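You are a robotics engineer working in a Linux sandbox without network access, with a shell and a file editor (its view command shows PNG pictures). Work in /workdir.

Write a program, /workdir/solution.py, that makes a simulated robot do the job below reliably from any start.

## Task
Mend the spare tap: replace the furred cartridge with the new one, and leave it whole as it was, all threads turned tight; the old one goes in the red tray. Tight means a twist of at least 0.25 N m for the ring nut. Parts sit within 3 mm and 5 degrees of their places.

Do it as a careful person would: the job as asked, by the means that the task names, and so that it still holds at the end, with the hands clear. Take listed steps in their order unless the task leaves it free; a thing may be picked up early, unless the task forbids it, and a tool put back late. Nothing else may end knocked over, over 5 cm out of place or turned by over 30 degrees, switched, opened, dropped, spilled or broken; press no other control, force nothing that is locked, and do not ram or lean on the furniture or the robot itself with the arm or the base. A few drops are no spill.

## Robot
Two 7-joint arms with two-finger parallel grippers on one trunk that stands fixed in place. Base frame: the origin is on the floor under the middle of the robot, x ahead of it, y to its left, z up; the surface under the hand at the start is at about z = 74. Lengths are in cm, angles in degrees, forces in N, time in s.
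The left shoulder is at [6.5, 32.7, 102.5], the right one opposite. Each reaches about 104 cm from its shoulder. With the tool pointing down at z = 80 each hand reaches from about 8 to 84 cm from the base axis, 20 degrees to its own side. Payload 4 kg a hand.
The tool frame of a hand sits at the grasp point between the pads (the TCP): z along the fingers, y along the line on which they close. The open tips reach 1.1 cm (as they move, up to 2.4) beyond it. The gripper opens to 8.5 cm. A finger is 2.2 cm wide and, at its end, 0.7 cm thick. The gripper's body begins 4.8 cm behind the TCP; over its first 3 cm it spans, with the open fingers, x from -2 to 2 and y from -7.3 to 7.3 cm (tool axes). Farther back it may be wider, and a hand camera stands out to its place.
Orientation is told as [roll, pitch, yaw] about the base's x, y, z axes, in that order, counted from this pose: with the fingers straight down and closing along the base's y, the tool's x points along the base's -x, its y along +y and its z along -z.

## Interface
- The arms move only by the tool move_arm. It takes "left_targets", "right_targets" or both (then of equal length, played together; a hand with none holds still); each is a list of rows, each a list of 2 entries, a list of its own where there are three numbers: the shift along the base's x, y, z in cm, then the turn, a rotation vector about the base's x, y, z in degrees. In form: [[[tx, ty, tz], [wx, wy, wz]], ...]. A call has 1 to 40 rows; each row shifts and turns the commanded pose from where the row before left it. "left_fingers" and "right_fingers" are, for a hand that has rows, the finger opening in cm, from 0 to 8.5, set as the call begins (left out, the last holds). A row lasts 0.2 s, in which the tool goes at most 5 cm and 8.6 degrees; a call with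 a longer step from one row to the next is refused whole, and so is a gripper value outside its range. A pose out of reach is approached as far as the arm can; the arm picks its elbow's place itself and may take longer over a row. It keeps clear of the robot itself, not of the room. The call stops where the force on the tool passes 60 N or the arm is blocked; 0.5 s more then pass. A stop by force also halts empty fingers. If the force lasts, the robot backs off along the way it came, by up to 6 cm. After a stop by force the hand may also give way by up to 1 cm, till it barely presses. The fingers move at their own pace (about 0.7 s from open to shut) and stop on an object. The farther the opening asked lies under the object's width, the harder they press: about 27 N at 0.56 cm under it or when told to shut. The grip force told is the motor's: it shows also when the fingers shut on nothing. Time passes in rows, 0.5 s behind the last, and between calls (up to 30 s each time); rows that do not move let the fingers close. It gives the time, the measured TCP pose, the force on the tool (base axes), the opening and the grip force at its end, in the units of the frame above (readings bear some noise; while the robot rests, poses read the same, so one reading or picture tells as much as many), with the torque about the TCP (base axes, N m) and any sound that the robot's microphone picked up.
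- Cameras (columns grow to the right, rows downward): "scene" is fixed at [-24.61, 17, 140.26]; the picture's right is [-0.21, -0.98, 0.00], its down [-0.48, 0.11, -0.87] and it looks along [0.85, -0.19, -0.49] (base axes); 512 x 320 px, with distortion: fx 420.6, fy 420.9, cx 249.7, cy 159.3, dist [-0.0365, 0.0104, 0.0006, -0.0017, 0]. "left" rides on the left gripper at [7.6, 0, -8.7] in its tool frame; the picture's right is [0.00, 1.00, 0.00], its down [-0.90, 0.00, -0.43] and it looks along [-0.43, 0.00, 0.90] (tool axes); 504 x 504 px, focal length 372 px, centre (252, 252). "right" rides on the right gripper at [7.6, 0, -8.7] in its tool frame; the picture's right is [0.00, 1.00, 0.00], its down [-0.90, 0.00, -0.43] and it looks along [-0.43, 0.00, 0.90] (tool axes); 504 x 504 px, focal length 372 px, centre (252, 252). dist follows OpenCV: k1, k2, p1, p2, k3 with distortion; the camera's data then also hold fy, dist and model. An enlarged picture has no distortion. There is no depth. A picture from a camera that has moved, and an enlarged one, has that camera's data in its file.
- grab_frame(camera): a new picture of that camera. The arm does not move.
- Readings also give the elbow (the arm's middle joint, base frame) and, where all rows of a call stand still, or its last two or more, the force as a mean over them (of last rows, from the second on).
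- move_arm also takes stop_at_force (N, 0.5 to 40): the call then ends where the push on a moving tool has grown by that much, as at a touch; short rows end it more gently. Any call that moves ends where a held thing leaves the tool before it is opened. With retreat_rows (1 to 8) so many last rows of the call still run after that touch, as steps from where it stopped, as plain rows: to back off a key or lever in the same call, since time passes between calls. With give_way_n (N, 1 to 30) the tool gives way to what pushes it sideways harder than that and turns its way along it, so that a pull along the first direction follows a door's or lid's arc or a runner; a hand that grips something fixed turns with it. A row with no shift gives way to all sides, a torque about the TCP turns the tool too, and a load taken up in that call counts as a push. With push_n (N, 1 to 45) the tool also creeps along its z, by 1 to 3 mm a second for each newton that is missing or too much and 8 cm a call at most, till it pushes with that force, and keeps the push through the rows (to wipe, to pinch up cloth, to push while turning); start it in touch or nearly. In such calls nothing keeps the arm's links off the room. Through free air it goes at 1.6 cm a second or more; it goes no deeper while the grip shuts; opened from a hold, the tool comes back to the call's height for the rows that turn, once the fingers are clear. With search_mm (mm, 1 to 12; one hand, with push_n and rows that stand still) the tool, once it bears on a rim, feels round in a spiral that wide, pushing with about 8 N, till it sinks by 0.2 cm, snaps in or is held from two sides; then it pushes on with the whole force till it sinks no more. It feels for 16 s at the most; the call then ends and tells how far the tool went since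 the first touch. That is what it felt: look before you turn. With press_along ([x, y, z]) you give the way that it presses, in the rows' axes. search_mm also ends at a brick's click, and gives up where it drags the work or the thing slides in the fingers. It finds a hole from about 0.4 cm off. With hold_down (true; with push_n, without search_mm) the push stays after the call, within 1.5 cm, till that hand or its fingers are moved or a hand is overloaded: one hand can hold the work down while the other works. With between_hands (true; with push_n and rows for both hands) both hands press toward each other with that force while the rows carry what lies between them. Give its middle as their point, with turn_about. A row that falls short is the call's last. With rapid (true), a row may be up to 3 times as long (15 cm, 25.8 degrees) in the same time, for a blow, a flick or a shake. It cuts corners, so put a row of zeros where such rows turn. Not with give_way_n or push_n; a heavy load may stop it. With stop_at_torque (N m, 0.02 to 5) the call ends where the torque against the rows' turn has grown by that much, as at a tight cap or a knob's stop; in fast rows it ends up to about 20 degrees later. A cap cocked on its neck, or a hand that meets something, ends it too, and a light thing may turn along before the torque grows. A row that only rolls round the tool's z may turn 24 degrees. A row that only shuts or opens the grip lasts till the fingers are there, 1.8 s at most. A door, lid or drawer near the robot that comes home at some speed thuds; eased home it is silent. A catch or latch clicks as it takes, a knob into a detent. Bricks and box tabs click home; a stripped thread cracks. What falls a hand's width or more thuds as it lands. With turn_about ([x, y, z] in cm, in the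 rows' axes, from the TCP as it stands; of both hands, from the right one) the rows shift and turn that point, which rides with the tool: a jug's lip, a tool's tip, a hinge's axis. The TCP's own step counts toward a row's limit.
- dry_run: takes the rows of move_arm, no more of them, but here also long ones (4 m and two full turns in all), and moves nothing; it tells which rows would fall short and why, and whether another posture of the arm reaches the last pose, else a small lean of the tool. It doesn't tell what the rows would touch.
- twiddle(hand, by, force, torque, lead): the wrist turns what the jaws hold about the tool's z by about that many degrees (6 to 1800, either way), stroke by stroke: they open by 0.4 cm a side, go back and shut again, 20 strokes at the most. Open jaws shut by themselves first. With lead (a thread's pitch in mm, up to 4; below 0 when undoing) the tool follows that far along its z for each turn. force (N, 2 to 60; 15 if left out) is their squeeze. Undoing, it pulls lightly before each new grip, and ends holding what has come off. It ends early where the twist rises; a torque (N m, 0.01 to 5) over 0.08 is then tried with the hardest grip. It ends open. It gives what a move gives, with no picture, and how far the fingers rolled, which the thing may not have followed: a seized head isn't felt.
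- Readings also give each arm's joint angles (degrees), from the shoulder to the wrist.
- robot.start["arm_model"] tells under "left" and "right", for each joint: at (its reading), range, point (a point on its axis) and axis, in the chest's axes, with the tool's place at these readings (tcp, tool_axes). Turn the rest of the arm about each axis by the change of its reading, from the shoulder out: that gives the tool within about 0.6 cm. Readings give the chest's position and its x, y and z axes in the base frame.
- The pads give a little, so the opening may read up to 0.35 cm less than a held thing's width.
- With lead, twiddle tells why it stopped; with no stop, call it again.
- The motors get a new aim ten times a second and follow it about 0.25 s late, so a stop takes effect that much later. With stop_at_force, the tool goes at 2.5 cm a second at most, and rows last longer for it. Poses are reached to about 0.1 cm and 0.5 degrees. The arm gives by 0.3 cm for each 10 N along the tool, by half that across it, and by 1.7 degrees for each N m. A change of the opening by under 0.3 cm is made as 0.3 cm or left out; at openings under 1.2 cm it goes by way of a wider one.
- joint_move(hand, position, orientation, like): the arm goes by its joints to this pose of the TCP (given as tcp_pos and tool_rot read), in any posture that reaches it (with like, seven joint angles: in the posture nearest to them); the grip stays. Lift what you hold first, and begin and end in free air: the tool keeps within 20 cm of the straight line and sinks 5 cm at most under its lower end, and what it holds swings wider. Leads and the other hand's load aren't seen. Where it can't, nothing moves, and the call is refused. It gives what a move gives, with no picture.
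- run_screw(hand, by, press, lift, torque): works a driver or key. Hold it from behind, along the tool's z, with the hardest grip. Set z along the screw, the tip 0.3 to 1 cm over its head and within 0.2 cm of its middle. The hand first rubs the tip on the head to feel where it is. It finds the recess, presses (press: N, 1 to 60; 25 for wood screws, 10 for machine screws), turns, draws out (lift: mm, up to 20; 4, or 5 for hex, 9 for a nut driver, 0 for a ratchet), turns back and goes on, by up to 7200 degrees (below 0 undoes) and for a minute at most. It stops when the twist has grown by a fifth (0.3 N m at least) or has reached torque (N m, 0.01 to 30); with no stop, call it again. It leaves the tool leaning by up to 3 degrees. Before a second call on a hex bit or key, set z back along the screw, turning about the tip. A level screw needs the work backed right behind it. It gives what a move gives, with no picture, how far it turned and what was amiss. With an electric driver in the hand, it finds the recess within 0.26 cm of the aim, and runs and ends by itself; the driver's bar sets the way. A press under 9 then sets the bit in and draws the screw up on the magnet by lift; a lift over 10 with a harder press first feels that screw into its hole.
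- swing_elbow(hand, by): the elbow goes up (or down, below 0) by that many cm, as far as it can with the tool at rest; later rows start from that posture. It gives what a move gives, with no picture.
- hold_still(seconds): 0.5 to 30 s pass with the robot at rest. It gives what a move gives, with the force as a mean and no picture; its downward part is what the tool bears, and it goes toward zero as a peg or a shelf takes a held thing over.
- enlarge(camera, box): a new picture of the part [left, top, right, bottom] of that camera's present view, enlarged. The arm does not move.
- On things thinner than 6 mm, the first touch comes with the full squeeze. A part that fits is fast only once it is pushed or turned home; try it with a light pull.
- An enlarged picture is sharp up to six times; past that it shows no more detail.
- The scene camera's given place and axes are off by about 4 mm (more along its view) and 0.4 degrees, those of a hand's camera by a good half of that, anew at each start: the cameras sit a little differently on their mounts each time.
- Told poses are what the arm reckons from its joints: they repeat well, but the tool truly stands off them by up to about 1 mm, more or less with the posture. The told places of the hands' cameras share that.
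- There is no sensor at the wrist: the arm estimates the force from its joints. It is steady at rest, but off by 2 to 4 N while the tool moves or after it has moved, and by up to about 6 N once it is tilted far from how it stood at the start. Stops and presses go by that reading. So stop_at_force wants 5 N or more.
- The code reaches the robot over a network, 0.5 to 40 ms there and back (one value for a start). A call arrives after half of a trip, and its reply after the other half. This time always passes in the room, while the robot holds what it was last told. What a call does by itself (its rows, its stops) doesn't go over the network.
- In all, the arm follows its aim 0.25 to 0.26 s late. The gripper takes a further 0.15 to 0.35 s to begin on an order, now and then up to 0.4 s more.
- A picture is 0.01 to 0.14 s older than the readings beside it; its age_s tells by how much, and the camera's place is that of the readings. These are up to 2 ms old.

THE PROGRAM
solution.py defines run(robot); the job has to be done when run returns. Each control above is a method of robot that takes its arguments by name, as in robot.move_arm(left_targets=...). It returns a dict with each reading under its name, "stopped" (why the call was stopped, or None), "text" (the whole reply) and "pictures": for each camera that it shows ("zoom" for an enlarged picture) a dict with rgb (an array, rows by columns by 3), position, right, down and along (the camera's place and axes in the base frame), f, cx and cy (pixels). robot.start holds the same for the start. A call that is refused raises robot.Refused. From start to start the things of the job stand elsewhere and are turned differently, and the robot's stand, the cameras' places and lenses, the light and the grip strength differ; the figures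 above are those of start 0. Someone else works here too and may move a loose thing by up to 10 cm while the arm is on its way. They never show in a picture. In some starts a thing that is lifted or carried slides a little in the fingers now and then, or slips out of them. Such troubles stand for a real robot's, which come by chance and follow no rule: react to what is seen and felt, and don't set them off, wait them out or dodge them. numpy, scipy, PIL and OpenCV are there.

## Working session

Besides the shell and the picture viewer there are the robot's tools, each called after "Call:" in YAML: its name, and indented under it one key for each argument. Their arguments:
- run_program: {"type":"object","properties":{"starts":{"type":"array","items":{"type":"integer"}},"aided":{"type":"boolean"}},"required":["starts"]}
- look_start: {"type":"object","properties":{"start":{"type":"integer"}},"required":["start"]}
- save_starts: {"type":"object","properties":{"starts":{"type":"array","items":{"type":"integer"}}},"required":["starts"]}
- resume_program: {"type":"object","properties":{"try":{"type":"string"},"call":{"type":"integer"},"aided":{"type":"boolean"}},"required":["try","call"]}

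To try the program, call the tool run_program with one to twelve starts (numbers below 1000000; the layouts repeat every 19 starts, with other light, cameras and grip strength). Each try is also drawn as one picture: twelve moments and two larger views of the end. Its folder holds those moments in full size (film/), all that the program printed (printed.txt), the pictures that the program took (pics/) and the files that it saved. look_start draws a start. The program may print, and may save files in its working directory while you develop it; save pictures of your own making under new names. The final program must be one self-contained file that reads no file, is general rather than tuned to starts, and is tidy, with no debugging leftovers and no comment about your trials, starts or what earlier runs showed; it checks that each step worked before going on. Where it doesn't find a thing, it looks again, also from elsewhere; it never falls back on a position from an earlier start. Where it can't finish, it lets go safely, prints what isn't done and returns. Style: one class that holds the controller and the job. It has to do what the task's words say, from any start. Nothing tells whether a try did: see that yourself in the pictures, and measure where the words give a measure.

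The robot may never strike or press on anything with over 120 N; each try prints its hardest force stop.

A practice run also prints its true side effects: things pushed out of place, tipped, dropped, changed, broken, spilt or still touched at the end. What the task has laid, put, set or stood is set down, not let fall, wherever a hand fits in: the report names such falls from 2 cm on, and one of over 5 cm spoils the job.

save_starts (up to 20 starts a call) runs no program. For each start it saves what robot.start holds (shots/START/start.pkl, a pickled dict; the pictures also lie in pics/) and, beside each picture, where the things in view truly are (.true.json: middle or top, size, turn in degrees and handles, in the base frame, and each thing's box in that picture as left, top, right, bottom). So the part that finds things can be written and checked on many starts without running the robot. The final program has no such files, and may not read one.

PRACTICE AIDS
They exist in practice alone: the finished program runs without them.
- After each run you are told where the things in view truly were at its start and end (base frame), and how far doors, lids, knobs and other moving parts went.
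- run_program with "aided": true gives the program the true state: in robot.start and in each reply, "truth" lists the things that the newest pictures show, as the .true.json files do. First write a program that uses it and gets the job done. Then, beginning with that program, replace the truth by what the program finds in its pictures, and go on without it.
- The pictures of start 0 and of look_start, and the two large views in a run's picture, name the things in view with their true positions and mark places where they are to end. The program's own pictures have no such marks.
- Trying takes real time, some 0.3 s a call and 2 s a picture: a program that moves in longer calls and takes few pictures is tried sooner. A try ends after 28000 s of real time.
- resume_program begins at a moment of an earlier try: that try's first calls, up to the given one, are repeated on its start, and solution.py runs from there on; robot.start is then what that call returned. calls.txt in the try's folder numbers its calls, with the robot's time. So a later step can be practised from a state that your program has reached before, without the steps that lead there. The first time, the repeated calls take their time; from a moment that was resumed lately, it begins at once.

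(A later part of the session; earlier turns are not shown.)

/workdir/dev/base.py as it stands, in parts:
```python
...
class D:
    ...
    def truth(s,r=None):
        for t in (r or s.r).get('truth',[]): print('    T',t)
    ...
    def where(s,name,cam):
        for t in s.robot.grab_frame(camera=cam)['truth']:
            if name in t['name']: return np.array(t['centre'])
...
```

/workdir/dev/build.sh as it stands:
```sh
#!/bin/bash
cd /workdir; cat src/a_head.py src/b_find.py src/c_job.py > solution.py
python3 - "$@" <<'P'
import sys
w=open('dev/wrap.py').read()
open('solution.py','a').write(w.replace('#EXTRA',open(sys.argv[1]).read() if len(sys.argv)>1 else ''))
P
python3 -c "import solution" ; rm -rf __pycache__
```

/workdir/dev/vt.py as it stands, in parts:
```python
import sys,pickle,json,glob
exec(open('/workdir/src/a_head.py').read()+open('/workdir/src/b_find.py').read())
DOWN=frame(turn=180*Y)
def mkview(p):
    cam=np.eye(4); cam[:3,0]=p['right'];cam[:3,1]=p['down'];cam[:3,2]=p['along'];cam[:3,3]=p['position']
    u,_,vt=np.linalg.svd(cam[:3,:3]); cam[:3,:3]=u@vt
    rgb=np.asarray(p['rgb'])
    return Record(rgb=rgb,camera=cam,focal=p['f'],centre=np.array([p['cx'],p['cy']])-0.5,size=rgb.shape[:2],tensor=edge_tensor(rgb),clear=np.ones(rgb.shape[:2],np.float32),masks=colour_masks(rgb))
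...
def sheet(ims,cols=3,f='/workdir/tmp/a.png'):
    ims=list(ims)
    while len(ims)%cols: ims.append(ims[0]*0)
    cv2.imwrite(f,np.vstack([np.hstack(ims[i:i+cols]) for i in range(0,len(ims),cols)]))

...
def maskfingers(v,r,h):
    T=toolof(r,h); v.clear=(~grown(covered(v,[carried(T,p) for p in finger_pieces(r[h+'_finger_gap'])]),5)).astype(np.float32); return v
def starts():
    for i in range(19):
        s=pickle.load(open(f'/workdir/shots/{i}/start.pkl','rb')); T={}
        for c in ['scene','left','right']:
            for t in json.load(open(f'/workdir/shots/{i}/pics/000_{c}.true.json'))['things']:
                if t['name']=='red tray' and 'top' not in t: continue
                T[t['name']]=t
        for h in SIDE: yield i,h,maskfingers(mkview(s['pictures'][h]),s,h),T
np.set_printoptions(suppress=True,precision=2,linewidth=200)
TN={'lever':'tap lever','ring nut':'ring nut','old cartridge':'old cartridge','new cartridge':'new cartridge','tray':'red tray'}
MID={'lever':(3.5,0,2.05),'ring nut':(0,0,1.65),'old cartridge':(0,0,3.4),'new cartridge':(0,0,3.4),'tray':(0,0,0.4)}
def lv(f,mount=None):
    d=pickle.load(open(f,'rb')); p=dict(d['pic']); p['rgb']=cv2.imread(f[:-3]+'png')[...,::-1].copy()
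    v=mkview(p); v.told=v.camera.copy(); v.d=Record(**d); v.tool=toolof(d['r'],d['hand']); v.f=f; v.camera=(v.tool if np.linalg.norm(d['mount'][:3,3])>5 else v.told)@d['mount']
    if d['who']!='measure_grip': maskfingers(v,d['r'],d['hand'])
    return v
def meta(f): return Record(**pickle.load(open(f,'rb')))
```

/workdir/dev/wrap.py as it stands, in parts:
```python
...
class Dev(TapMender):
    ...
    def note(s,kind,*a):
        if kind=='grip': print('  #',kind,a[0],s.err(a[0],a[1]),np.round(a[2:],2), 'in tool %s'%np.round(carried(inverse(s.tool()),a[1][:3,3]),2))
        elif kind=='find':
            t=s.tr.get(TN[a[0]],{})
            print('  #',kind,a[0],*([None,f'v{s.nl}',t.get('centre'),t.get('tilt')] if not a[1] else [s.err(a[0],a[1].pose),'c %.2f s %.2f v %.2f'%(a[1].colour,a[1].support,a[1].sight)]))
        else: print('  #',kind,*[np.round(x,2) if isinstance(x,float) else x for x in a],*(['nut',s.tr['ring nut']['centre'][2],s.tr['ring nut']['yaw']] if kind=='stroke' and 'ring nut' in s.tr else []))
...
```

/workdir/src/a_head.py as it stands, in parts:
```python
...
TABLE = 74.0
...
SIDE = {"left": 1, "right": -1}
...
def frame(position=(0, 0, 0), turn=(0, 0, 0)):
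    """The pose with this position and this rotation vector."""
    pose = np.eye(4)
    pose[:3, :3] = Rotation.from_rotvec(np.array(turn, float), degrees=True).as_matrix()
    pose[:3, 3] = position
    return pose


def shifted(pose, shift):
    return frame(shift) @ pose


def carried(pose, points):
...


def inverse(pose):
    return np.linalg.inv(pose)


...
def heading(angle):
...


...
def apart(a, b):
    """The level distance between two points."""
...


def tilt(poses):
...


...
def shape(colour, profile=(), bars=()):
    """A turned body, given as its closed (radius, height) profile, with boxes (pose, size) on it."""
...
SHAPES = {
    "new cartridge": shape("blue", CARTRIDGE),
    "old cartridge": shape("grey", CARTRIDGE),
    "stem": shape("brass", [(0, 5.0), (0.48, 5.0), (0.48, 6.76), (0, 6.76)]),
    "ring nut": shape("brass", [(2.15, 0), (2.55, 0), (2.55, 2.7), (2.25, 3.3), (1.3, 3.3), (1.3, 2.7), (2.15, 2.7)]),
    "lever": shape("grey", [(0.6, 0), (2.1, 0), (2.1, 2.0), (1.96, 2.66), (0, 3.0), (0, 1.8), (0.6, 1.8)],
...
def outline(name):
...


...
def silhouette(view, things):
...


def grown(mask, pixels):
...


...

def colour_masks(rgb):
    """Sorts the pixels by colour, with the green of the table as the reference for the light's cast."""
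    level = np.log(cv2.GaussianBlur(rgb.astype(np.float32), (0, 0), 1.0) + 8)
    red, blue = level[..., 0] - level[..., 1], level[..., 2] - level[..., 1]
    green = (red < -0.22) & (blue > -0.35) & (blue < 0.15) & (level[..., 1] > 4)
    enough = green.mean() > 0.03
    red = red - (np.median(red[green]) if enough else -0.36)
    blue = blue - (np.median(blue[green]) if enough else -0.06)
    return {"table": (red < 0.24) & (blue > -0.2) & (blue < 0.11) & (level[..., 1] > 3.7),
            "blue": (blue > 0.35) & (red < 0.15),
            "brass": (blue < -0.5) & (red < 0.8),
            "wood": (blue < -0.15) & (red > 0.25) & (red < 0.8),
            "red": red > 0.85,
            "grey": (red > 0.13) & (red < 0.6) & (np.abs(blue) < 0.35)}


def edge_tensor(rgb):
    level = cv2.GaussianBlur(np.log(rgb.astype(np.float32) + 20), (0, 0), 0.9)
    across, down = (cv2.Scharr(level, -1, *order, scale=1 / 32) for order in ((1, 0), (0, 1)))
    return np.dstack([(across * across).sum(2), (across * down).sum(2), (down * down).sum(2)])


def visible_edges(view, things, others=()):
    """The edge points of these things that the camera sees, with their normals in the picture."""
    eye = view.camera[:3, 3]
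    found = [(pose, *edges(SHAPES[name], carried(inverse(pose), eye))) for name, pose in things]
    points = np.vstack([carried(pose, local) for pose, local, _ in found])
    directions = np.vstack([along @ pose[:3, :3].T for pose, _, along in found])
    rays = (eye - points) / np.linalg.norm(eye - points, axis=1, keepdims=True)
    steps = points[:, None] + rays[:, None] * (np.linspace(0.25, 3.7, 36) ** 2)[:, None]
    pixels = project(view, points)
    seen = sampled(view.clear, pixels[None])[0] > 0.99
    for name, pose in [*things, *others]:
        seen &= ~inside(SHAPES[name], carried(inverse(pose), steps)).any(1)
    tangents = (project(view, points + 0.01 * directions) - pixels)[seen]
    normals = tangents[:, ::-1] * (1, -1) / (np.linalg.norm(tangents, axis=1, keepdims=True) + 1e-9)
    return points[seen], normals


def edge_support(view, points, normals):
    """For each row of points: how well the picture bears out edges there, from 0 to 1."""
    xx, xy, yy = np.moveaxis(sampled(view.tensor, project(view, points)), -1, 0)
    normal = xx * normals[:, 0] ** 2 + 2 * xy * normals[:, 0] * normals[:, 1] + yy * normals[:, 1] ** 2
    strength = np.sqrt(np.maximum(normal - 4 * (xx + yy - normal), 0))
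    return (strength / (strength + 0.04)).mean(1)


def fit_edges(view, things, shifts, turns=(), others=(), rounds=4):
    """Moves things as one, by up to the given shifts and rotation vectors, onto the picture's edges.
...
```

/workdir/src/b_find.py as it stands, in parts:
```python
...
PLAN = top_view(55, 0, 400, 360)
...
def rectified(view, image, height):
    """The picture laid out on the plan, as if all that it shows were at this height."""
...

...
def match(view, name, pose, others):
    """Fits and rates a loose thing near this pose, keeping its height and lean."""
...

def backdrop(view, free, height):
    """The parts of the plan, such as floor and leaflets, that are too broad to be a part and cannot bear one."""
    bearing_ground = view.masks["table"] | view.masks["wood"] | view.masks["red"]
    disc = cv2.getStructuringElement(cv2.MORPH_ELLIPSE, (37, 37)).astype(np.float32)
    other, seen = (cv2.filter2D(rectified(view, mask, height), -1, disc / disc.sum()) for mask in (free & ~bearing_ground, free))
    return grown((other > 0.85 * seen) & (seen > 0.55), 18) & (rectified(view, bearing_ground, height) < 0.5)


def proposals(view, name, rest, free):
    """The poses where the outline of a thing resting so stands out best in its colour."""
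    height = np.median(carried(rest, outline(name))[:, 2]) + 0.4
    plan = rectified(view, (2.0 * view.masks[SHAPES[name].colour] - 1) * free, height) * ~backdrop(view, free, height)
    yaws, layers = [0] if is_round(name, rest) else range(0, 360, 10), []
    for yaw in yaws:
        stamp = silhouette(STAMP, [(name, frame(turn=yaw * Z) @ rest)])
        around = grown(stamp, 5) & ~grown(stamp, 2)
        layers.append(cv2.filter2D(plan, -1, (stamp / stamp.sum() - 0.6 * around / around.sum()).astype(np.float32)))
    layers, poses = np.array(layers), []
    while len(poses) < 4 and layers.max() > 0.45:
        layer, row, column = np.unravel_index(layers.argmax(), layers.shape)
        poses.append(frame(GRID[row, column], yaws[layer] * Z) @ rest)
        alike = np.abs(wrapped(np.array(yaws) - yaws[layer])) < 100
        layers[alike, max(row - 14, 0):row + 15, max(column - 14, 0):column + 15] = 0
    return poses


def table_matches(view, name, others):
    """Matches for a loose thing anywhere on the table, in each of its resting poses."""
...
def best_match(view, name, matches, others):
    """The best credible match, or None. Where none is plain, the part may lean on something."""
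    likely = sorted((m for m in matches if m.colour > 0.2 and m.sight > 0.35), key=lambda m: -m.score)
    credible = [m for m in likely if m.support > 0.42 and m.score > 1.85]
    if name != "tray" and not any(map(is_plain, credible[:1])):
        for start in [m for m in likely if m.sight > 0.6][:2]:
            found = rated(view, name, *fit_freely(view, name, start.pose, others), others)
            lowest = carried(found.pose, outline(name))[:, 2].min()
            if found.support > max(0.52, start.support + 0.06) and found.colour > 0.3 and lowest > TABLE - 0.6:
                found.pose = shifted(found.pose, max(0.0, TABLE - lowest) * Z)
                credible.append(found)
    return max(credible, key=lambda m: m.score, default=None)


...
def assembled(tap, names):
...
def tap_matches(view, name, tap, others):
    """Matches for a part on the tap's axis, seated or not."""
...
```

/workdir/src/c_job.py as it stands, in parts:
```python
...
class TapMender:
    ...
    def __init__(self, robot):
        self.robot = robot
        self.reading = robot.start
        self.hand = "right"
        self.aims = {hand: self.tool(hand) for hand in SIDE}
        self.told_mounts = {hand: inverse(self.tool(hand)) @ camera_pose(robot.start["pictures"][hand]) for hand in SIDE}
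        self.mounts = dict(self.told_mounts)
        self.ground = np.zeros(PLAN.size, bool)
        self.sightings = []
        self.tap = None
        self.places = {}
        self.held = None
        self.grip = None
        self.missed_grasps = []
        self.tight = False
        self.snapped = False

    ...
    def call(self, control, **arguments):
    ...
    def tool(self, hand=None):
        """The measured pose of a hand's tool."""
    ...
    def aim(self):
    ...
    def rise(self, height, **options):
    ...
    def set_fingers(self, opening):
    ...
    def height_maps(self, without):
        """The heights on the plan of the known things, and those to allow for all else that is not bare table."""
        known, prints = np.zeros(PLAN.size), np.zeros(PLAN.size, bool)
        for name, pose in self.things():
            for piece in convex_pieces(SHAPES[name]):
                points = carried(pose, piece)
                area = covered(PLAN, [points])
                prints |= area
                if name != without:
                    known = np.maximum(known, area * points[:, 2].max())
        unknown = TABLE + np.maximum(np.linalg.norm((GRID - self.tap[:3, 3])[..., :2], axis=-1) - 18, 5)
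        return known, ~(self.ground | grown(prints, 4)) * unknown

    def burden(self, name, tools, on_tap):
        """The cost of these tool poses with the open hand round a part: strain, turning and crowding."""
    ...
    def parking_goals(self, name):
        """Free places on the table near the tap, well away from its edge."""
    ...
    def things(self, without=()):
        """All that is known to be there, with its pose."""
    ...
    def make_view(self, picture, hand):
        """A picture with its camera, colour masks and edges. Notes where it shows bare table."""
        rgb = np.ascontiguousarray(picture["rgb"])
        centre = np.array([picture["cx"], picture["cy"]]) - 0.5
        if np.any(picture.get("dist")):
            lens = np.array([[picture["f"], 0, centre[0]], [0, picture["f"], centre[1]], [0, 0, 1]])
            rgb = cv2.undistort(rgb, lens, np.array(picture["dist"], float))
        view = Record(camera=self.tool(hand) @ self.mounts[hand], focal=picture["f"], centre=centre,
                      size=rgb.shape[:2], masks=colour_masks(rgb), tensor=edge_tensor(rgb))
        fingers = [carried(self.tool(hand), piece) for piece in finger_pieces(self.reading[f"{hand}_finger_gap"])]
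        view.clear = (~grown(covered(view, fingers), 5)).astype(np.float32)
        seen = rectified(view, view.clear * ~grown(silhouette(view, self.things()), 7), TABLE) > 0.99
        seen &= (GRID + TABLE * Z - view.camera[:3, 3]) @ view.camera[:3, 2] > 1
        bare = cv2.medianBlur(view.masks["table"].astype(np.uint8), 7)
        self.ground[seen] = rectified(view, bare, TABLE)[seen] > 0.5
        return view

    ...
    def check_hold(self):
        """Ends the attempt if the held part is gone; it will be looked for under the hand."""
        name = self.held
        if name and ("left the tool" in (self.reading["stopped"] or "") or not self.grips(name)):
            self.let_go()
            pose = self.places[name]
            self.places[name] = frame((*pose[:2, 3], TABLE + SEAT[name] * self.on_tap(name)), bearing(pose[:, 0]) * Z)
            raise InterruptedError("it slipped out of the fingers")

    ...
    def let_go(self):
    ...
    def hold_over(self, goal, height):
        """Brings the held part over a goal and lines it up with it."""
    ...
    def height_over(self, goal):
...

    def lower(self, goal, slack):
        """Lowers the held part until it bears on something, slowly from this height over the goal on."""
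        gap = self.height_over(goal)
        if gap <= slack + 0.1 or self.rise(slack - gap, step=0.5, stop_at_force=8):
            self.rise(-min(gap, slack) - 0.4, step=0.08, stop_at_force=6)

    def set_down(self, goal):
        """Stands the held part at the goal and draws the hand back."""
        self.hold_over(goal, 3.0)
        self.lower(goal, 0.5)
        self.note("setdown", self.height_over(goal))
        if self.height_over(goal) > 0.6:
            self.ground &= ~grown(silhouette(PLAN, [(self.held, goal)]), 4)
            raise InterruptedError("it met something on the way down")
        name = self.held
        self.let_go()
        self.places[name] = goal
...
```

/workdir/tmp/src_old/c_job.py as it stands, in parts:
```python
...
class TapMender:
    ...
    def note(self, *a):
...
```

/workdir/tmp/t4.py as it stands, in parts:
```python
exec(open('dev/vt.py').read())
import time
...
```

View /workdir/tmp/a.png

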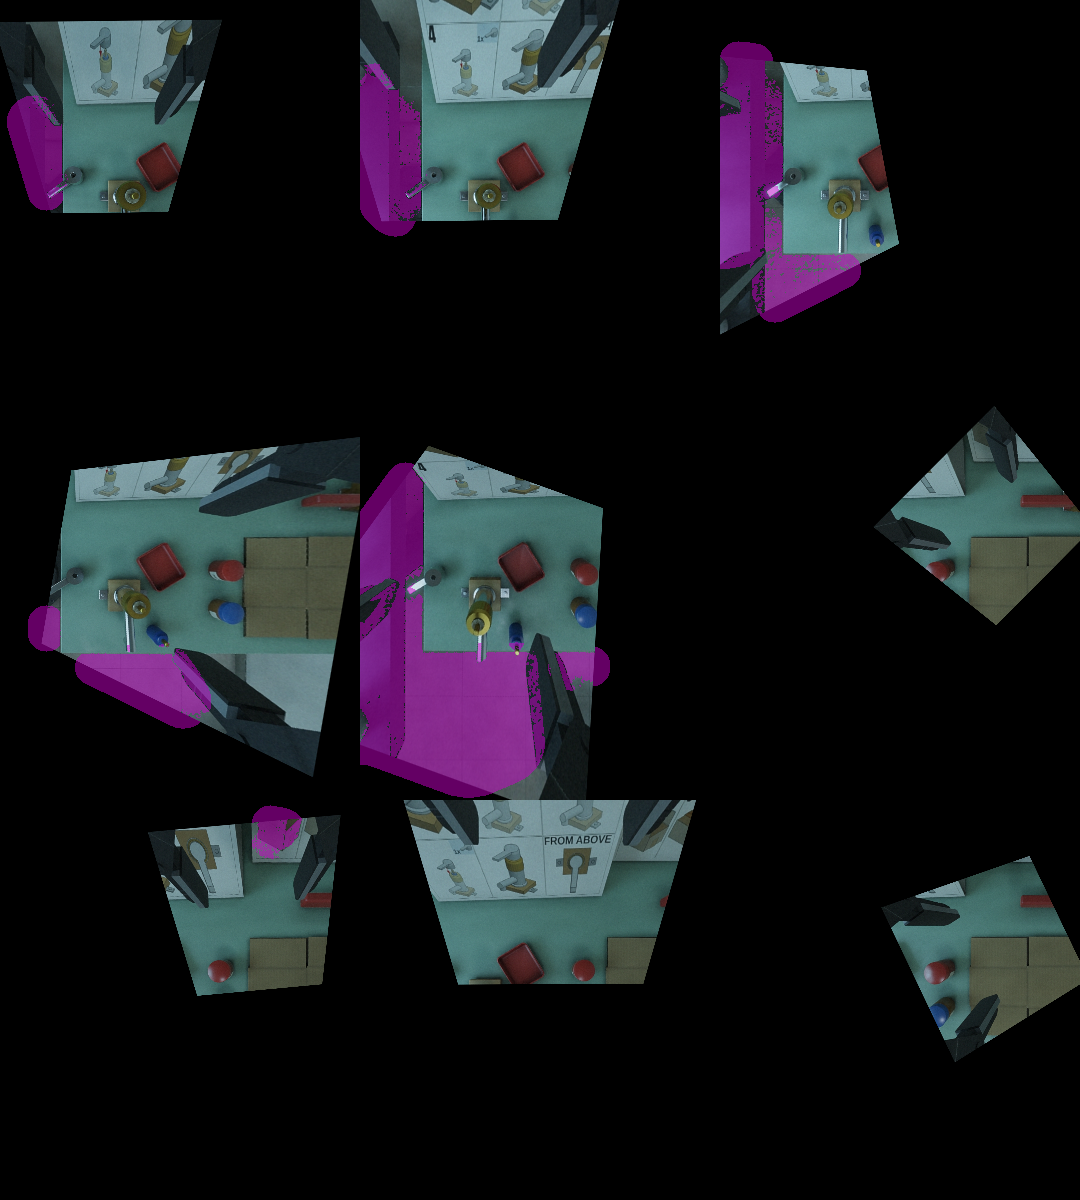

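```bash
cd /workdir && python3 - <<'P'
s=open('src/a_head.py').read()
old=s[s.index('def colour_masks'):s.index('def visible_edges')]
new='''def edge_tensor(rgb):
    level = cv2.GaussianBlur(np.log(rgb.astype(np.float32) + 20), (0, 0), 0.9)
    across, down = (cv2.Scharr(level, -1, *order, scale=1 / 32) for order in ((1, 0), (0, 1)))
    return np.dstack([(across * across).sum(2), (across * down).sum(2), (down * down).sum(2)])


def with_sheen(green, pale, tensor):
    """Adds to the green pixels the paler ones that join them without an edge between."""
    smooth = pale & (tensor[..., 0] + tensor[..., 2] < 0.045 ** 2)
    _, patches = cv2.connectedComponents(smooth.astype(np.uint8), connectivity=4)
    greenness = np.bincount(patches.ravel(), green.ravel()) / np.maximum(np.bincount(patches.ravel()), 1)
    return green | (smooth & (greenness[patches] > 0.3))


def colour_masks(rgb, tensor):
    """Sorts the pixels by colour, with the green of the table as the reference for the light's cast."""
    level = np.log(cv2.GaussianBlur(rgb.astype(np.float32), (0, 0), 1.0) + 8)
    red, blue = level[..., 0] - level[..., 1], level[..., 2] - level[..., 1]
    green = (red < -0.22) & (blue > -0.35) & (blue < 0.15) & (level[..., 1] > 4)
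    enough = green.mean() > 0.03
    red = red - (np.percentile(red[green], 40) if enough else -0.36)
    blue = blue - (np.median(blue[green]) if enough else -0.06)
    pale = (red < 0.28) & (blue > -0.2) & (blue < 0.11) & (level[..., 1] > 3.7)
    return {"table": with_sheen(pale & (red < 0.11), pale, tensor),
            "blue": (blue > 0.35) & (red < 0.15),
            "brass": (blue < -0.5) & (red < 0.8),
            "wood": (blue < -0.15) & (red > 0.25) & (red < 0.8),
            "red": red > 0.85,
            "grey": (red > 0.13) & (red < 0.6) & (np.abs(blue) < 0.35)}


'''.replace("np.percentile(red[green], 40)","np.median(red[green])")
s=s.replace(old,new); open('src/a_head.py','w').write(s)
s=open('src/c_job.py').read()
s=s.replace('''        view = Record(camera=self.tool(hand) @ self.mounts[hand], focal=picture["f"], centre=centre,
                      size=rgb.shape[:2], masks=colour_masks(rgb), tensor=edge_tensor(rgb))
''','''        view = Record(camera=self.tool(hand) @ self.mounts[hand], focal=picture["f"], centre=centre,
                      size=rgb.shape[:2], tensor=edge_tensor(rgb))
        view.masks = colour_masks(rgb, view.tensor)
''')
open('src/c_job.py','w').write(s)
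s=open('dev/vt.py').read().replace("colour_masks(rgb)","colour_masks(rgb,edge_tensor(rgb))"); open('dev/vt.py','w').write(s)
P
python3 tmp/t4.py >tmp/o.txt; cat tmp/o.txt; cp tmp/a.png tmp/b.png; cat > tmp/t6.py <<'P'
exec(open('dev/vt.py').read())
fs=['022_start19/v22','022_start19/v30','022_start19/v14','021_start1/v03','022_start31/v23','025_start4/v09','025_start4/v19','025_start4/v22','025_start4/v37','024_start19/v29','021_start9/v10','025_start5/v12','025_start2/v12','025_start2/v14','025_start5/v16','021_start11/v01']
ims=[]
for f in fs:
    v=lv(f'runs/{f}.pkl'); im=np.ascontiguousarray(v.rgb[...,::-1]); m=cv2.medianBlur(v.masks['table'].astype(np.uint8),7)>0; im[~m]=im[~m]//2+np.uint8([100,0,100]); ims.append(cv2.resize(im,(300,300)))
sheet(ims,4)
P
python3 tmp/t6.py
```

```text
7 t 2.2
    [37.68 -0.91 76.05] 0 c 0.61 s 0.45 v 0.24
    [25.75  3.86 76.05] 0 c 0.46 s 0.49 v 0.98
8 t 1.7
    [42.7   3.37 75.61] 90 c 0.63 s 0.29 v 0.62
    [42.52  4.66 75.61] 90 c 0.46 s 0.33 v 0.85
9 t 1.6
    [42.76  4.54 75.61] 90 c 0.53 s 0.33 v 0.78
    [ 44.61 -14.71  75.37] 173 c 0.57 s 0.18 v 0.92
10 t 1.5
    [77.3  14.81 75.61] 90 c 0.53 s 0.45 v 1.00
    [25.32  4.32 75.61] 90 c 0.45 s 0.35 v 0.98
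19 t 1.5
    [56.15 26.9  75.61] 90 c 0.49 s 0.49 v 0.98
    [49.98 26.72 75.61] 90 c 0.47 s 0.47 v 1.00
23 t 1.9
    [79.45 15.11 75.61] 90 c 0.42 s 0.59 v 1.00
    [79.74 15.14 75.61] 90 c 0.38 s 0.60 v 1.00
11 t 2.0
    [77.97 14.93 75.61] 90 c 0.43 s 0.37 v 1.00
    [72.72  9.74 75.61] 90 c 0.32 s 0.36 v 1.00
22 t 1.7
    [78.47 15.16 75.61] 90 c 0.35 s 0.53 v 0.89
    [77.72 15.06 75.61] 90 c 0.45 s 0.43 v 1.00
25 t 1.9
    [78.51 15.1  75.61] 90 c 0.46 s 0.59 v 1.00
    [80.05 15.18 75.61] 90 c 0.35 s 0.60 v 1.00
```

View /workdir/tmp/a.png

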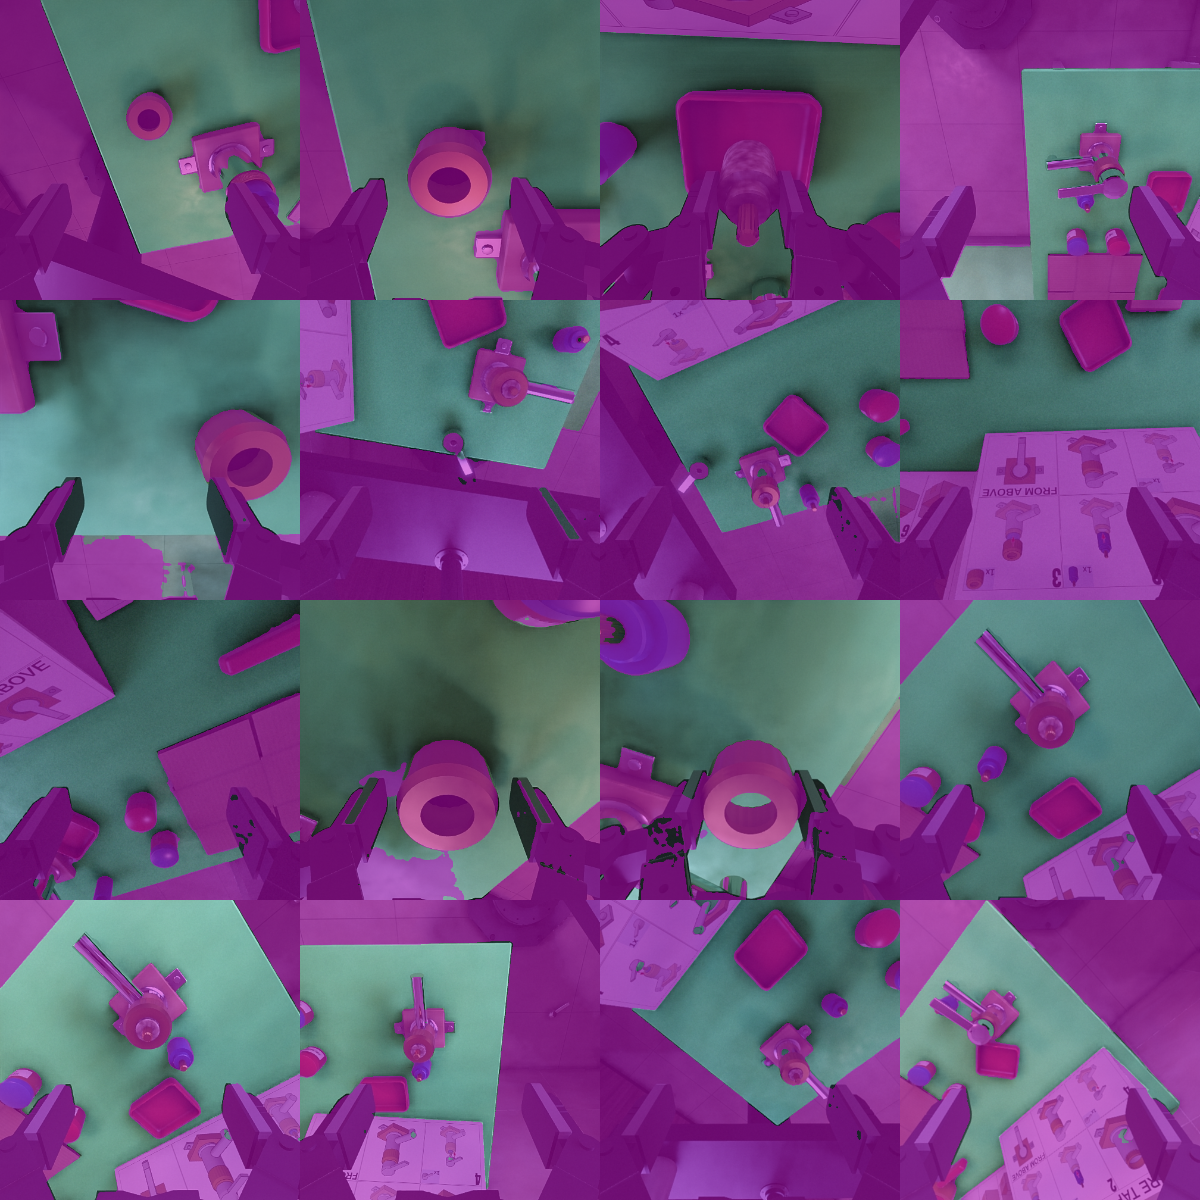

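```bash
cd /workdir && python3 - <<'P'
s=open('src/a_head.py').read()
s=s.replace("pale = (red < 0.28)","pale = (red < 0.24)")
s=s.replace('''def visible_edges(''','''def backdrop(view, free):
    """The areas, such as floor and leaflets, that are too broad to be a part and cannot bear one."""
    plain = free & ~(view.masks["table"] | view.masks["wood"] | view.masks["red"])
    radius = int(4.5 * view.focal / (view.camera[2, 3] - TABLE))
    disc = cv2.getStructuringElement(cv2.MORPH_ELLIPSE, (2 * radius + 1,) * 2).astype(np.float32)
    filled, seen = (cv2.filter2D(mask.astype(np.float32), -1, disc / disc.sum()) for mask in (plain, free))
    outside = (filled < 0.92 * seen) | (seen < 0.4)
    return plain & (cv2.distanceTransform(outside.astype(np.uint8), cv2.DIST_L2, 5) < radius)


def visible_edges(''')
open('src/a_head.py','w').write(s)
s=open('src/b_find.py').read()
old=s[s.index('def backdrop'):s.index('def proposals')]
s=s.replace(old,'')
s=s.replace('''    plan = rectified(view, (2.0 * view.masks[SHAPES[name].colour] - 1) * free, height) * ~backdrop(view, free, height)
''','''    plan = rectified(view, np.where(view.masks[SHAPES[name].colour], 1.0, view.backdrop - 1.0) * free, height)
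''')
s=s.replace("while len(poses) < 4 and layers.max() > 0.45:","while len(poses) < 6 and layers.max() > max(0.45, 0.7 * peak):")
s=s.replace("    layers, poses = np.array(layers), []\n","    layers, poses = np.array(layers), []\n    peak = layers.max()\n")
s=s.replace("- yaws[layer])) < 100","- yaws[layer])) < 15")
open('src/b_find.py','w').write(s)
s=open('src/c_job.py').read()
s=s.replace('''        seen = rectified(view, view.clear * ~grown(silhouette(view, self.things()), 7), TABLE) > 0.99
''','''        free = (view.clear > 0) & ~grown(silhouette(view, self.things()), 7)
        view.backdrop = backdrop(view, free)
        view.masks["grey"] &= ~view.backdrop
        seen = rectified(view, free, TABLE) > 0.99
''')
open('src/c_job.py','w').write(s)
s=open('dev/vt.py').read()
s=s.replace("    if d['who']!='measure_grip': maskfingers(v,d['r'],d['hand'])\n","""    maskfingers(v,d['r'],d['hand'])
    th=list(d['places'].items())+([] if d['tap'] is None else assembled(d['tap'],['base','body']))+([(d['held'],v.tool@d['grip'])] if d['held'] else []); v.things=th
    v.backdrop=backdrop(v,(v.clear>0)&~grown(silhouette(v,th),7)); v.masks['grey']&=~v.backdrop
    if d['who']=='measure_grip': v.clear[:]=1
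""")
s=s.replace("for h in SIDE: yield i,h,maskfingers(mkview(s['pictures'][h]),s,h),T","for h in SIDE:\n            v=maskfingers(mkview(s['pictures'][h]),s,h); v.backdrop=backdrop(v,v.clear>0); v.masks['grey']&=~v.backdrop\n            yield i,h,v,T")
open('dev/vt.py','w').write(s)
P
cat > tmp/t4.py <<'P'
exec(open('dev/vt.py').read())
import time
ims=[]
for n in [7,8,9,10,19,23,11,22,25]:
    v=lv(f'runs/025_start4/v{n:02d}.pkl')
    im=np.ascontiguousarray(v.rgb[...,::-1]); im[v.backdrop]=im[v.backdrop]//2+np.uint8([100,0,100]); im[v.masks['grey']&(v.clear>0)]=255
    im=cv2.resize(im,(340,340)); cv2.putText(im,str(n),(5,20),0,0.7,(0,255,255),2); ims.append(im)
    others=[(k,p) for k,p in v.things if k not in('lever','tray','base')]
    t=time.time(); ms=table_matches(v,'lever',others)
    print(n,'t %.1f'%(time.time()-t),len(ms))
    for m in sorted(ms,key=lambda m:-m.score)[:2]: print('   ',carried(m.pose,MID['lever']),round(tilt(m.pose)),'c %.2f s %.2f v %.2f'%(m.colour,m.support,m.sight))
sheet(ims,3)
P
python3 tmp/t4.py
```

```text
7 t 2.9 24
    [25.4   4.15 75.37] 173 c 0.43 s 0.58 v 1.00
    [25.75  3.86 76.05] 0 c 0.40 s 0.49 v 0.98
8 t 1.7 24
    [25.47  4.27 75.37] 173 c 0.40 s 0.56 v 1.00
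    [55.72 27.   75.61] 90 c 0.53 s 0.38 v 0.78
9 t 2.1 24
    [43.26 -0.32 75.61] 90 c 0.62 s 0.42 v 0.66
    [42.77 -3.83 75.61] 90 c 0.61 s 0.41 v 0.60
10 t 1.6 24
    [78.41 15.13 75.61] 90 c 0.36 s 0.52 v 1.00
    [77.3  14.81 75.61] 90 c 0.53 s 0.45 v 1.00
19 t 1.9 24
    [51.56 26.88 75.61] 90 c 0.64 s 0.47 v 0.60
    [55.85 26.9  75.61] 90 c 0.56 s 0.49 v 0.99
23 t 2.3 24
    [84.97 15.15 75.61] 90 c 0.42 s 0.62 v 1.00
    [79.45 15.11 75.61] 90 c 0.42 s 0.59 v 1.00
11 t 2.7 24
    [77.97 14.93 75.61] 90 c 0.43 s 0.37 v 1.00
    [72.72  9.74 75.61] 90 c 0.32 s 0.36 v 1.00
22 t 2.6 24
    [78.47 15.16 75.61] 90 c 0.35 s 0.53 v 0.89
    [77.72 15.06 75.61] 90 c 0.45 s 0.43 v 1.00
25 t 2.5 24
    [84.92 15.12 75.61] 90 c 0.42 s 0.62 v 1.00
    [78.51 15.1  75.61] 90 c 0.46 s 0.59 v 1.00
```

View /workdir/tmp/a.png

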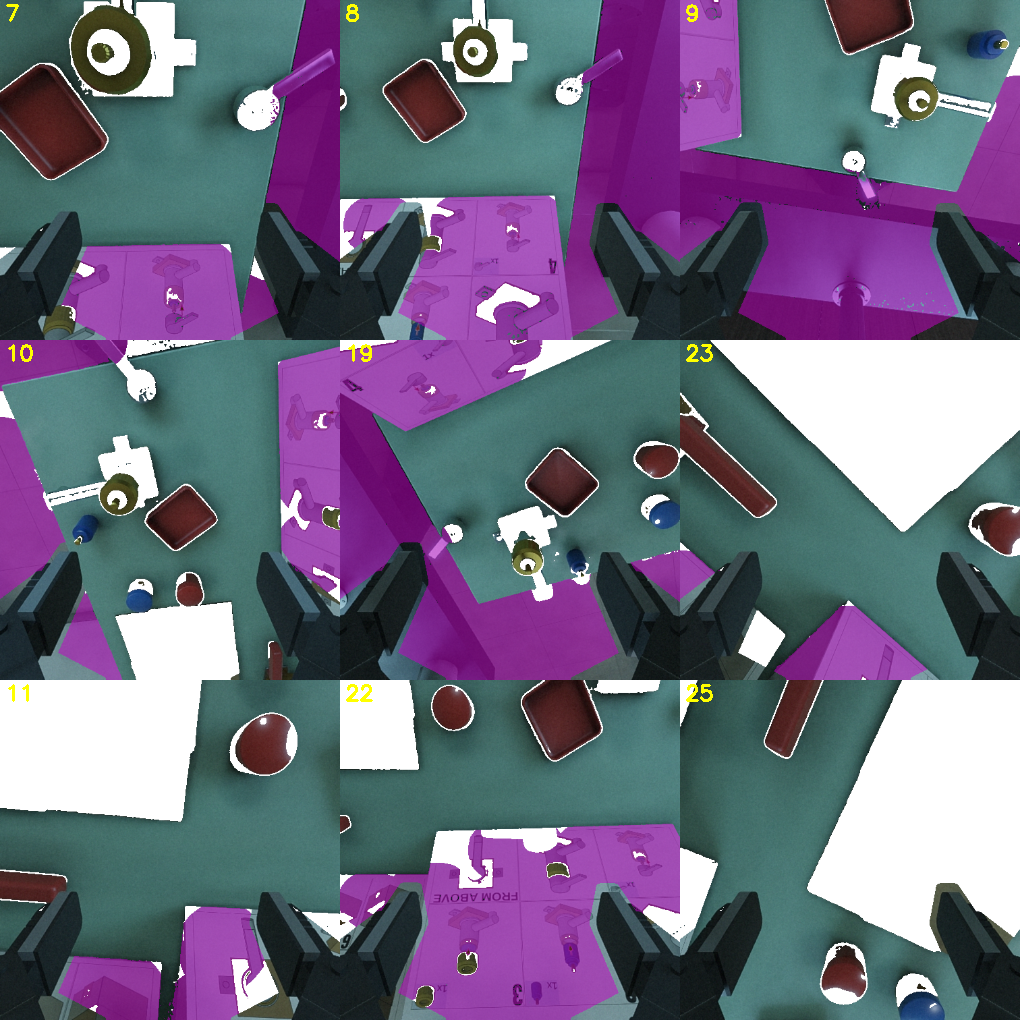

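```bash
cd /workdir && cat > tmp/t5.py <<'P'
exec(open('dev/vt.py').read())
def chroma(rgb):
    level = np.log(cv2.GaussianBlur(rgb.astype(np.float32), (0, 0), 1.0) + 8)
    red, blue = level[..., 0] - level[..., 1], level[..., 2] - level[..., 1]
    green = (red < -0.22) & (blue > -0.35) & (blue < 0.15) & (level[..., 1] > 4)
    enough = green.mean() > 0.03
    return red - (np.median(red[green]) if enough else -0.36), blue - (np.median(blue[green]) if enough else -0.06)
import collections
S=collections.defaultdict(list)
for f in sorted(glob.glob('runs/02[1-4]*/v*.pkl')):
    d=meta(f)
    if d.tap is None or d.who not in('locate','take','in_tray'): continue
    v=lv(f); r,b=chroma(v.rgb)
    for n in ['lever','old cartridge','base']:
        th=dict(v.things)
        if n not in th: continue
        if n!='base':
            t=d.truth.get(TN[n]); 
            if not t or np.linalg.norm(carried(th[n],MID[n])-t['centre'])>0.4: continue
        oth=[(k,p) for k,p in v.things if k not in(n,'tray','base')]
        if n=='old cartridge': oth=[(k,p) for k,p in oth if k!='body' or th[n][2,3]<78]+[('stem',th[n])]
        if n=='lever' and th[n][2,3]>80: oth=[]
        m=~grown(~silhouette(v,[(n,th[n])]),2)&(v.clear>0)&~(silhouette(v,oth) if oth else False)
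        if m.sum()>1500: S[n+('' if th[n][2,3]<78 else ' on tap')].append([*np.percentile(b[m],[10,25,50,75,90]),*np.percentile(r[m],[10,50,90])])
for n,a in S.items():
    a=np.array(a); print(n,len(a)); print('  min',a.min(0)); print('  med',np.median(a,0)); print('  max',a.max(0))
for f,pts in [('025_start4/v23',[(300,100)]),('025_start4/v25',[(400,200)]),('025_start4/v10',[(270,450)])]:
    v=lv(f'runs/{f}.pkl'); r,b=chroma(v.rgb)
    for x,y in pts: print(f,np.round([np.median(a[y-5:y+5,x-5:x+5]) for a in (r,b)],2))
P
python3 tmp/t5.py
```

```text
lever on tap 20
  min [-0.07 -0.05 -0.03 -0.    0.01 -0.21 -0.06 -0.02]
  med [-0.02 -0.    0.01  0.02  0.03 -0.08 -0.04  0.97]
  max [0.06 0.06 0.07 0.09 0.34 0.12 0.2  1.15]
base 160
  min [-0.84 -0.66 -0.28 -0.23 -0.19  0.04  0.26  0.28]
  med [-0.26 -0.23 -0.2  -0.16 -0.14  0.29  0.34  0.39]
  max [-0.17 -0.15 -0.12 -0.07 -0.04  0.33  0.4   0.51]
lever 107
  min [-0.06 -0.03 -0.02  0.    0.03 -0.14 -0.11 -0.05]
  med [-0.01  0.01  0.03  0.05  0.07 -0.05  0.18  0.21]
  max [0.05 0.06 0.08 0.11 0.15 0.19 0.29 0.39]
old cartridge on tap 20
  min [-0.83 -0.79 -0.77 -0.7  -0.58  0.08  0.15  0.26]
  med [-0.62 -0.19 -0.12 -0.08 -0.05  0.17  0.24  0.36]
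  max [-0.33 -0.1  -0.07 -0.04 -0.02  0.25  0.4   0.43]
old cartridge 49
  min [-0.18 -0.14 -0.11 -0.09 -0.06  0.13  0.16  0.2 ]
  med [-0.13 -0.11 -0.08 -0.05 -0.03  0.17  0.22  0.35]
  max [-0.06 -0.05 -0.03 -0.02  0.    0.23  0.36  0.9 ]
025_start4/v23 [ 0.37 -0.15]
025_start4/v25 [ 0.37 -0.18]
025_start4/v10 [ 0.37 -0.2 ]/workdir/tmp/t5.py:23: DeprecationWarning: Bitwise inversion '~' on bool is deprecated and will be removed in Python 3.16. This returns the bitwise inversion of the underlying int object and is usually not what you expect from negating a bool. Use the 'not' operator for boolean negation or ~int(x) if you really want the bitwise inversion of the underlying int.
  m=~grown(~silhouette(v,[(n,th[n])]),2)&(v.clear>0)&~(silhouette(v,oth) if oth else False)
```

```bash
cd /workdir && python3 - <<'P'
s=open('src/a_head.py').read()
s=s.replace('''            "grey": (red > 0.13) & (red < 0.6) & (np.abs(blue) < 0.35)}''','''            "steel": (red > 0.11) & (red < 0.6) & (blue > -0.1) & (blue < 0.35),
            "furred": (red > 0.11) & (red < 0.6) & (blue > -0.18) & (blue < 0.1)}''')
s=s.replace('"old cartridge": shape("grey"','"old cartridge": shape("furred"').replace('shape("grey"','shape("steel"')
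open('src/a_head.py','w').write(s)
s=open('src/c_job.py').read()
s=s.replace('''        view.masks["grey"] &= ~view.backdrop
''','''        for grey in ("steel", "furred"):
            view.masks[grey] &= ~view.backdrop
''')
open('src/c_job.py','w').write(s)
s=open('dev/vt.py').read().replace("v.masks['grey']&=~v.backdrop","v.masks['steel']&=~v.backdrop; v.masks['furred']&=~v.backdrop"); open('dev/vt.py','w').write(s)
P
sed -i "s/'grey'/'steel'/" tmp/t4.py; python3 tmp/t4.py
cat > tmp/reg.py <<'P'
# regression: rate the true pose in all saved locate/take views
exec(open('dev/vt.py').read())
import collections
S=collections.defaultdict(list)
for f in sorted(glob.glob(sys.argv[1] if len(sys.argv)>1 else 'runs/02[1-4]*/v*.pkl')):
    d=meta(f)
    if d.tap is None or d.who not in('locate','take'): continue
    v=lv(f)
    for n in ['lever','old cartridge']:
        th=dict(v.things); t=d.truth.get(TN[n])
        if n not in th or not t or np.linalg.norm(carried(th[n],MID[n])-t['centre'])>0.5: continue
        if np.hypot(*carried(inverse(v.tool),carried(th[n],1.5*Z))[:2])>2: continue
        on=th[n][2,3]>78
        if n=='old cartridge' and on and th.get('ring nut',np.eye(4))[2,3]>78: continue
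        oth=[(k,p) for k,p in v.things if k not in(n,'tray','base')]
        m=max(tap_matches(v,n,d.tap,oth),key=lambda m:m.score) if on else match(v,n,th[n],oth)
        S[n+(' on tap' if on else '')].append((round(m.colour,2),round(m.support,2),round(m.sight,2),f[5:-4]))
for n,a in S.items(): print(n,len(a),'median c',np.median([x[0] for x in a]),sorted(a)[:4])
P
python3 tmp/reg.py
```

```text
7 t 3.6 24
    [25.42  4.19 75.37] 173 c 0.44 s 0.58 v 1.00
    [25.75  3.86 76.05] 0 c 0.41 s 0.50 v 0.98
8 t 2.8 24
    [25.48  4.14 75.37] 173 c 0.45 s 0.56 v 1.00
    [25.47  4.27 75.37] 173 c 0.45 s 0.56 v 1.00
9 t 2.6 24
    [25.46  4.13 75.37] 173 c 0.44 s 0.62 v 1.00
    [25.43  3.87 76.05] 0 c 0.39 s 0.56 v 1.00
10 t 2.4 24
    [25.55  4.2  75.37] 173 c 0.65 s 0.64 v 0.98
    [25.55  4.3  76.05] 0 c 0.66 s 0.53 v 0.98
19 t 2.3 24
    [51.66 26.82 75.61] 90 c 0.61 s 0.50 v 0.94
    [25.44  4.17 75.37] 173 c 0.34 s 0.56 v 1.00
23 t 2.4 24
    [78.35 37.19 75.61] 90 c 0.90 s 0.35 v 0.64
    [78.21 35.67 76.05] 0 c 0.61 s 0.34 v 0.62
11 t 2.0 24
    [57.79 40.15 75.61] 90 c 0.74 s 0.44 v 0.79
    [55.76 39.16 75.61] 90 c 0.78 s 0.39 v 0.55
22 t 1.9 24
    [66.12 32.5  75.61] 90 c 0.38 s 0.43 v 1.00
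    [57.86 27.15 75.37] 173 c 0.68 s 0.33 v 1.00
25 t 1.6 14
    [69.96 31.69 75.61] 90 c 0.75 s 0.49 v 0.78
    [68.55 31.62 75.61] 90 c 0.72 s 0.38 v 0.74
lever on tap 18 median c 0.63 [(0.49, 0.68, np.float64(1.0), '022_start23/v06'), (0.58, 0.74, np.float64(1.0), '022_start19/v06'), (0.59, 0.7, np.float64(1.0), '022_start31/v06'), (0.6, 0.72, np.float64(1.0), '022_start27/v06')]
lever 22 median c 0.8 [(0.38, 0.71, np.float64(0.94), '024_start19/v34'), (0.46, 0.65, np.float64(1.0), '024_start19/v33'), (0.66, 0.7, np.float64(0.98), '024_start20/v31'), (0.68, 0.67, np.float64(1.0), '024_start19/v32')]
old cartridge on tap 12 median c 0.63 [(np.float64(-0.07), 0.18, np.float64(1.0), '021_start3/v12'), (np.float64(-0.03), 0.15, np.float64(1.0), '021_start3/v13'), (np.float64(-0.01), 0.18, np.float64(1.0), '021_start3/v22'), (np.float64(0.54), 0.56, np.float64(1.0), '024_start20/v14')]
old cartridge 11 median c 0.96 [(np.float64(0.92), 0.61, np.float64(1.0), '024_start20/v34'), (np.float64(0.93), 0.67, np.float64(1.0), '021_start9/v15'), (np.float64(0.93), 0.67, np.float64(1.0), '022_start23/v15'), (np.float64(0.93), 0.71, np.float64(1.0), '024_start20/v17')]
```

```bash
cd /workdir && python3 - <<'P'
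s=open('src/b_find.py').read()
s=s.replace("credible = [m for m in likely if m.support > 0.42 and m.score > 1.85]","credible = [m for m in likely if m.support > (0.42 if m.pose[2, 3] > TABLE + 5 else 0.51) and m.score > 1.85]")
open('src/b_find.py','w').write(s)
s=open('src/c_job.py').read()
old=s[s.index('    def lower(self'):s.index('        name = self.held\n        self.let_go()\n        self.places[name] = goal')]
new='''    def lower(self, goal, slack):
        """Lowers the held part, slowly from this height over the goal on. Returns whether it came to bear on something."""
        gap = self.height_over(goal)
        if gap > slack + 0.1 and not self.rise(slack - gap, step=0.5, stop_at_force=8):
            return True
        return not self.rise(-min(gap, slack) - 0.9, step=0.08, stop_at_force=6)

    def set_down(self, goal):
        """Stands the held part at the goal and draws the hand back."""
        self.hold_over(goal, 3.0)
        borne = self.lower(goal, 0.5)
        self.note("setdown", self.height_over(goal))
        if not borne or self.height_over(goal) > 0.6:
            self.unfit |= grown(silhouette(PLAN, [(self.held, goal)]), 4)
            raise InterruptedError("it found no proper footing")
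'''
s=s.replace(old,new)
s=s.replace("        self.ground = np.zeros(PLAN.size, bool)\n","        self.ground = np.zeros(PLAN.size, bool)\n        self.unfit = np.zeros(PLAN.size, bool)\n")
s=s.replace("return known, ~(self.ground | grown(prints, 4)) * unknown","return known, (self.unfit | ~(self.ground | grown(prints, 4))) * unknown")
open('src/c_job.py','w').write(s)
P
cat > dev/drop.py <<'P'
class X_(Dev):
    """practice only: lets each part tumble from a low height once, to exercise the recovery"""
    WHICH=None
    def __init__(s,robot):
        super().__init__(robot)
        s.rng=np.random.default_rng(int(np.asarray(robot.start['pictures']['scene']['rgb']).sum())%2**31); s.done=set(); s.step=0
    def bring(s,name,*a):
        s.step+=1; return super().bring(name,*a)
    def travel(s,goal,fingers=None):
        if s.held and s.step not in s.done and (s.WHICH is None or s.step in s.WHICH) and apart(goal[:3,3],s.aim[:3,3])>4:
            s.done.add(s.step); r=s.rng; name=s.held
            g=s.parking_goals(name); up=np.where(tilt(g.poses)<1)[0]; G=g.poses[up[r.integers(0,60)]]
            for _ in range(200):
                part=frame(G[:3,3],r.uniform(30,60)*heading(r.uniform(0,360)))@frame(turn=r.uniform(0,360)*Z)
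                part=shifted(part,(TABLE+r.uniform(1.5,4)-carried(part,outline(name))[:,2].min())*Z)
                T=part@inverse(s.grip)
                if s.burden(name,T[None],False)[0]<7: break
            super().travel(T)
            s.set_fingers(8.5); s.call('hold_still',seconds=1.5); s.call('grab_frame',camera=s.hand)
            t=s.tr.get(TN[name],{}); print('DROP',name,t.get('centre'),t.get('tilt'))
            s.check_hold()
        return super().travel(goal,fingers)
Job=X_
P
bash dev/build.sh dev/drop.py
```

```text
(no output)
```

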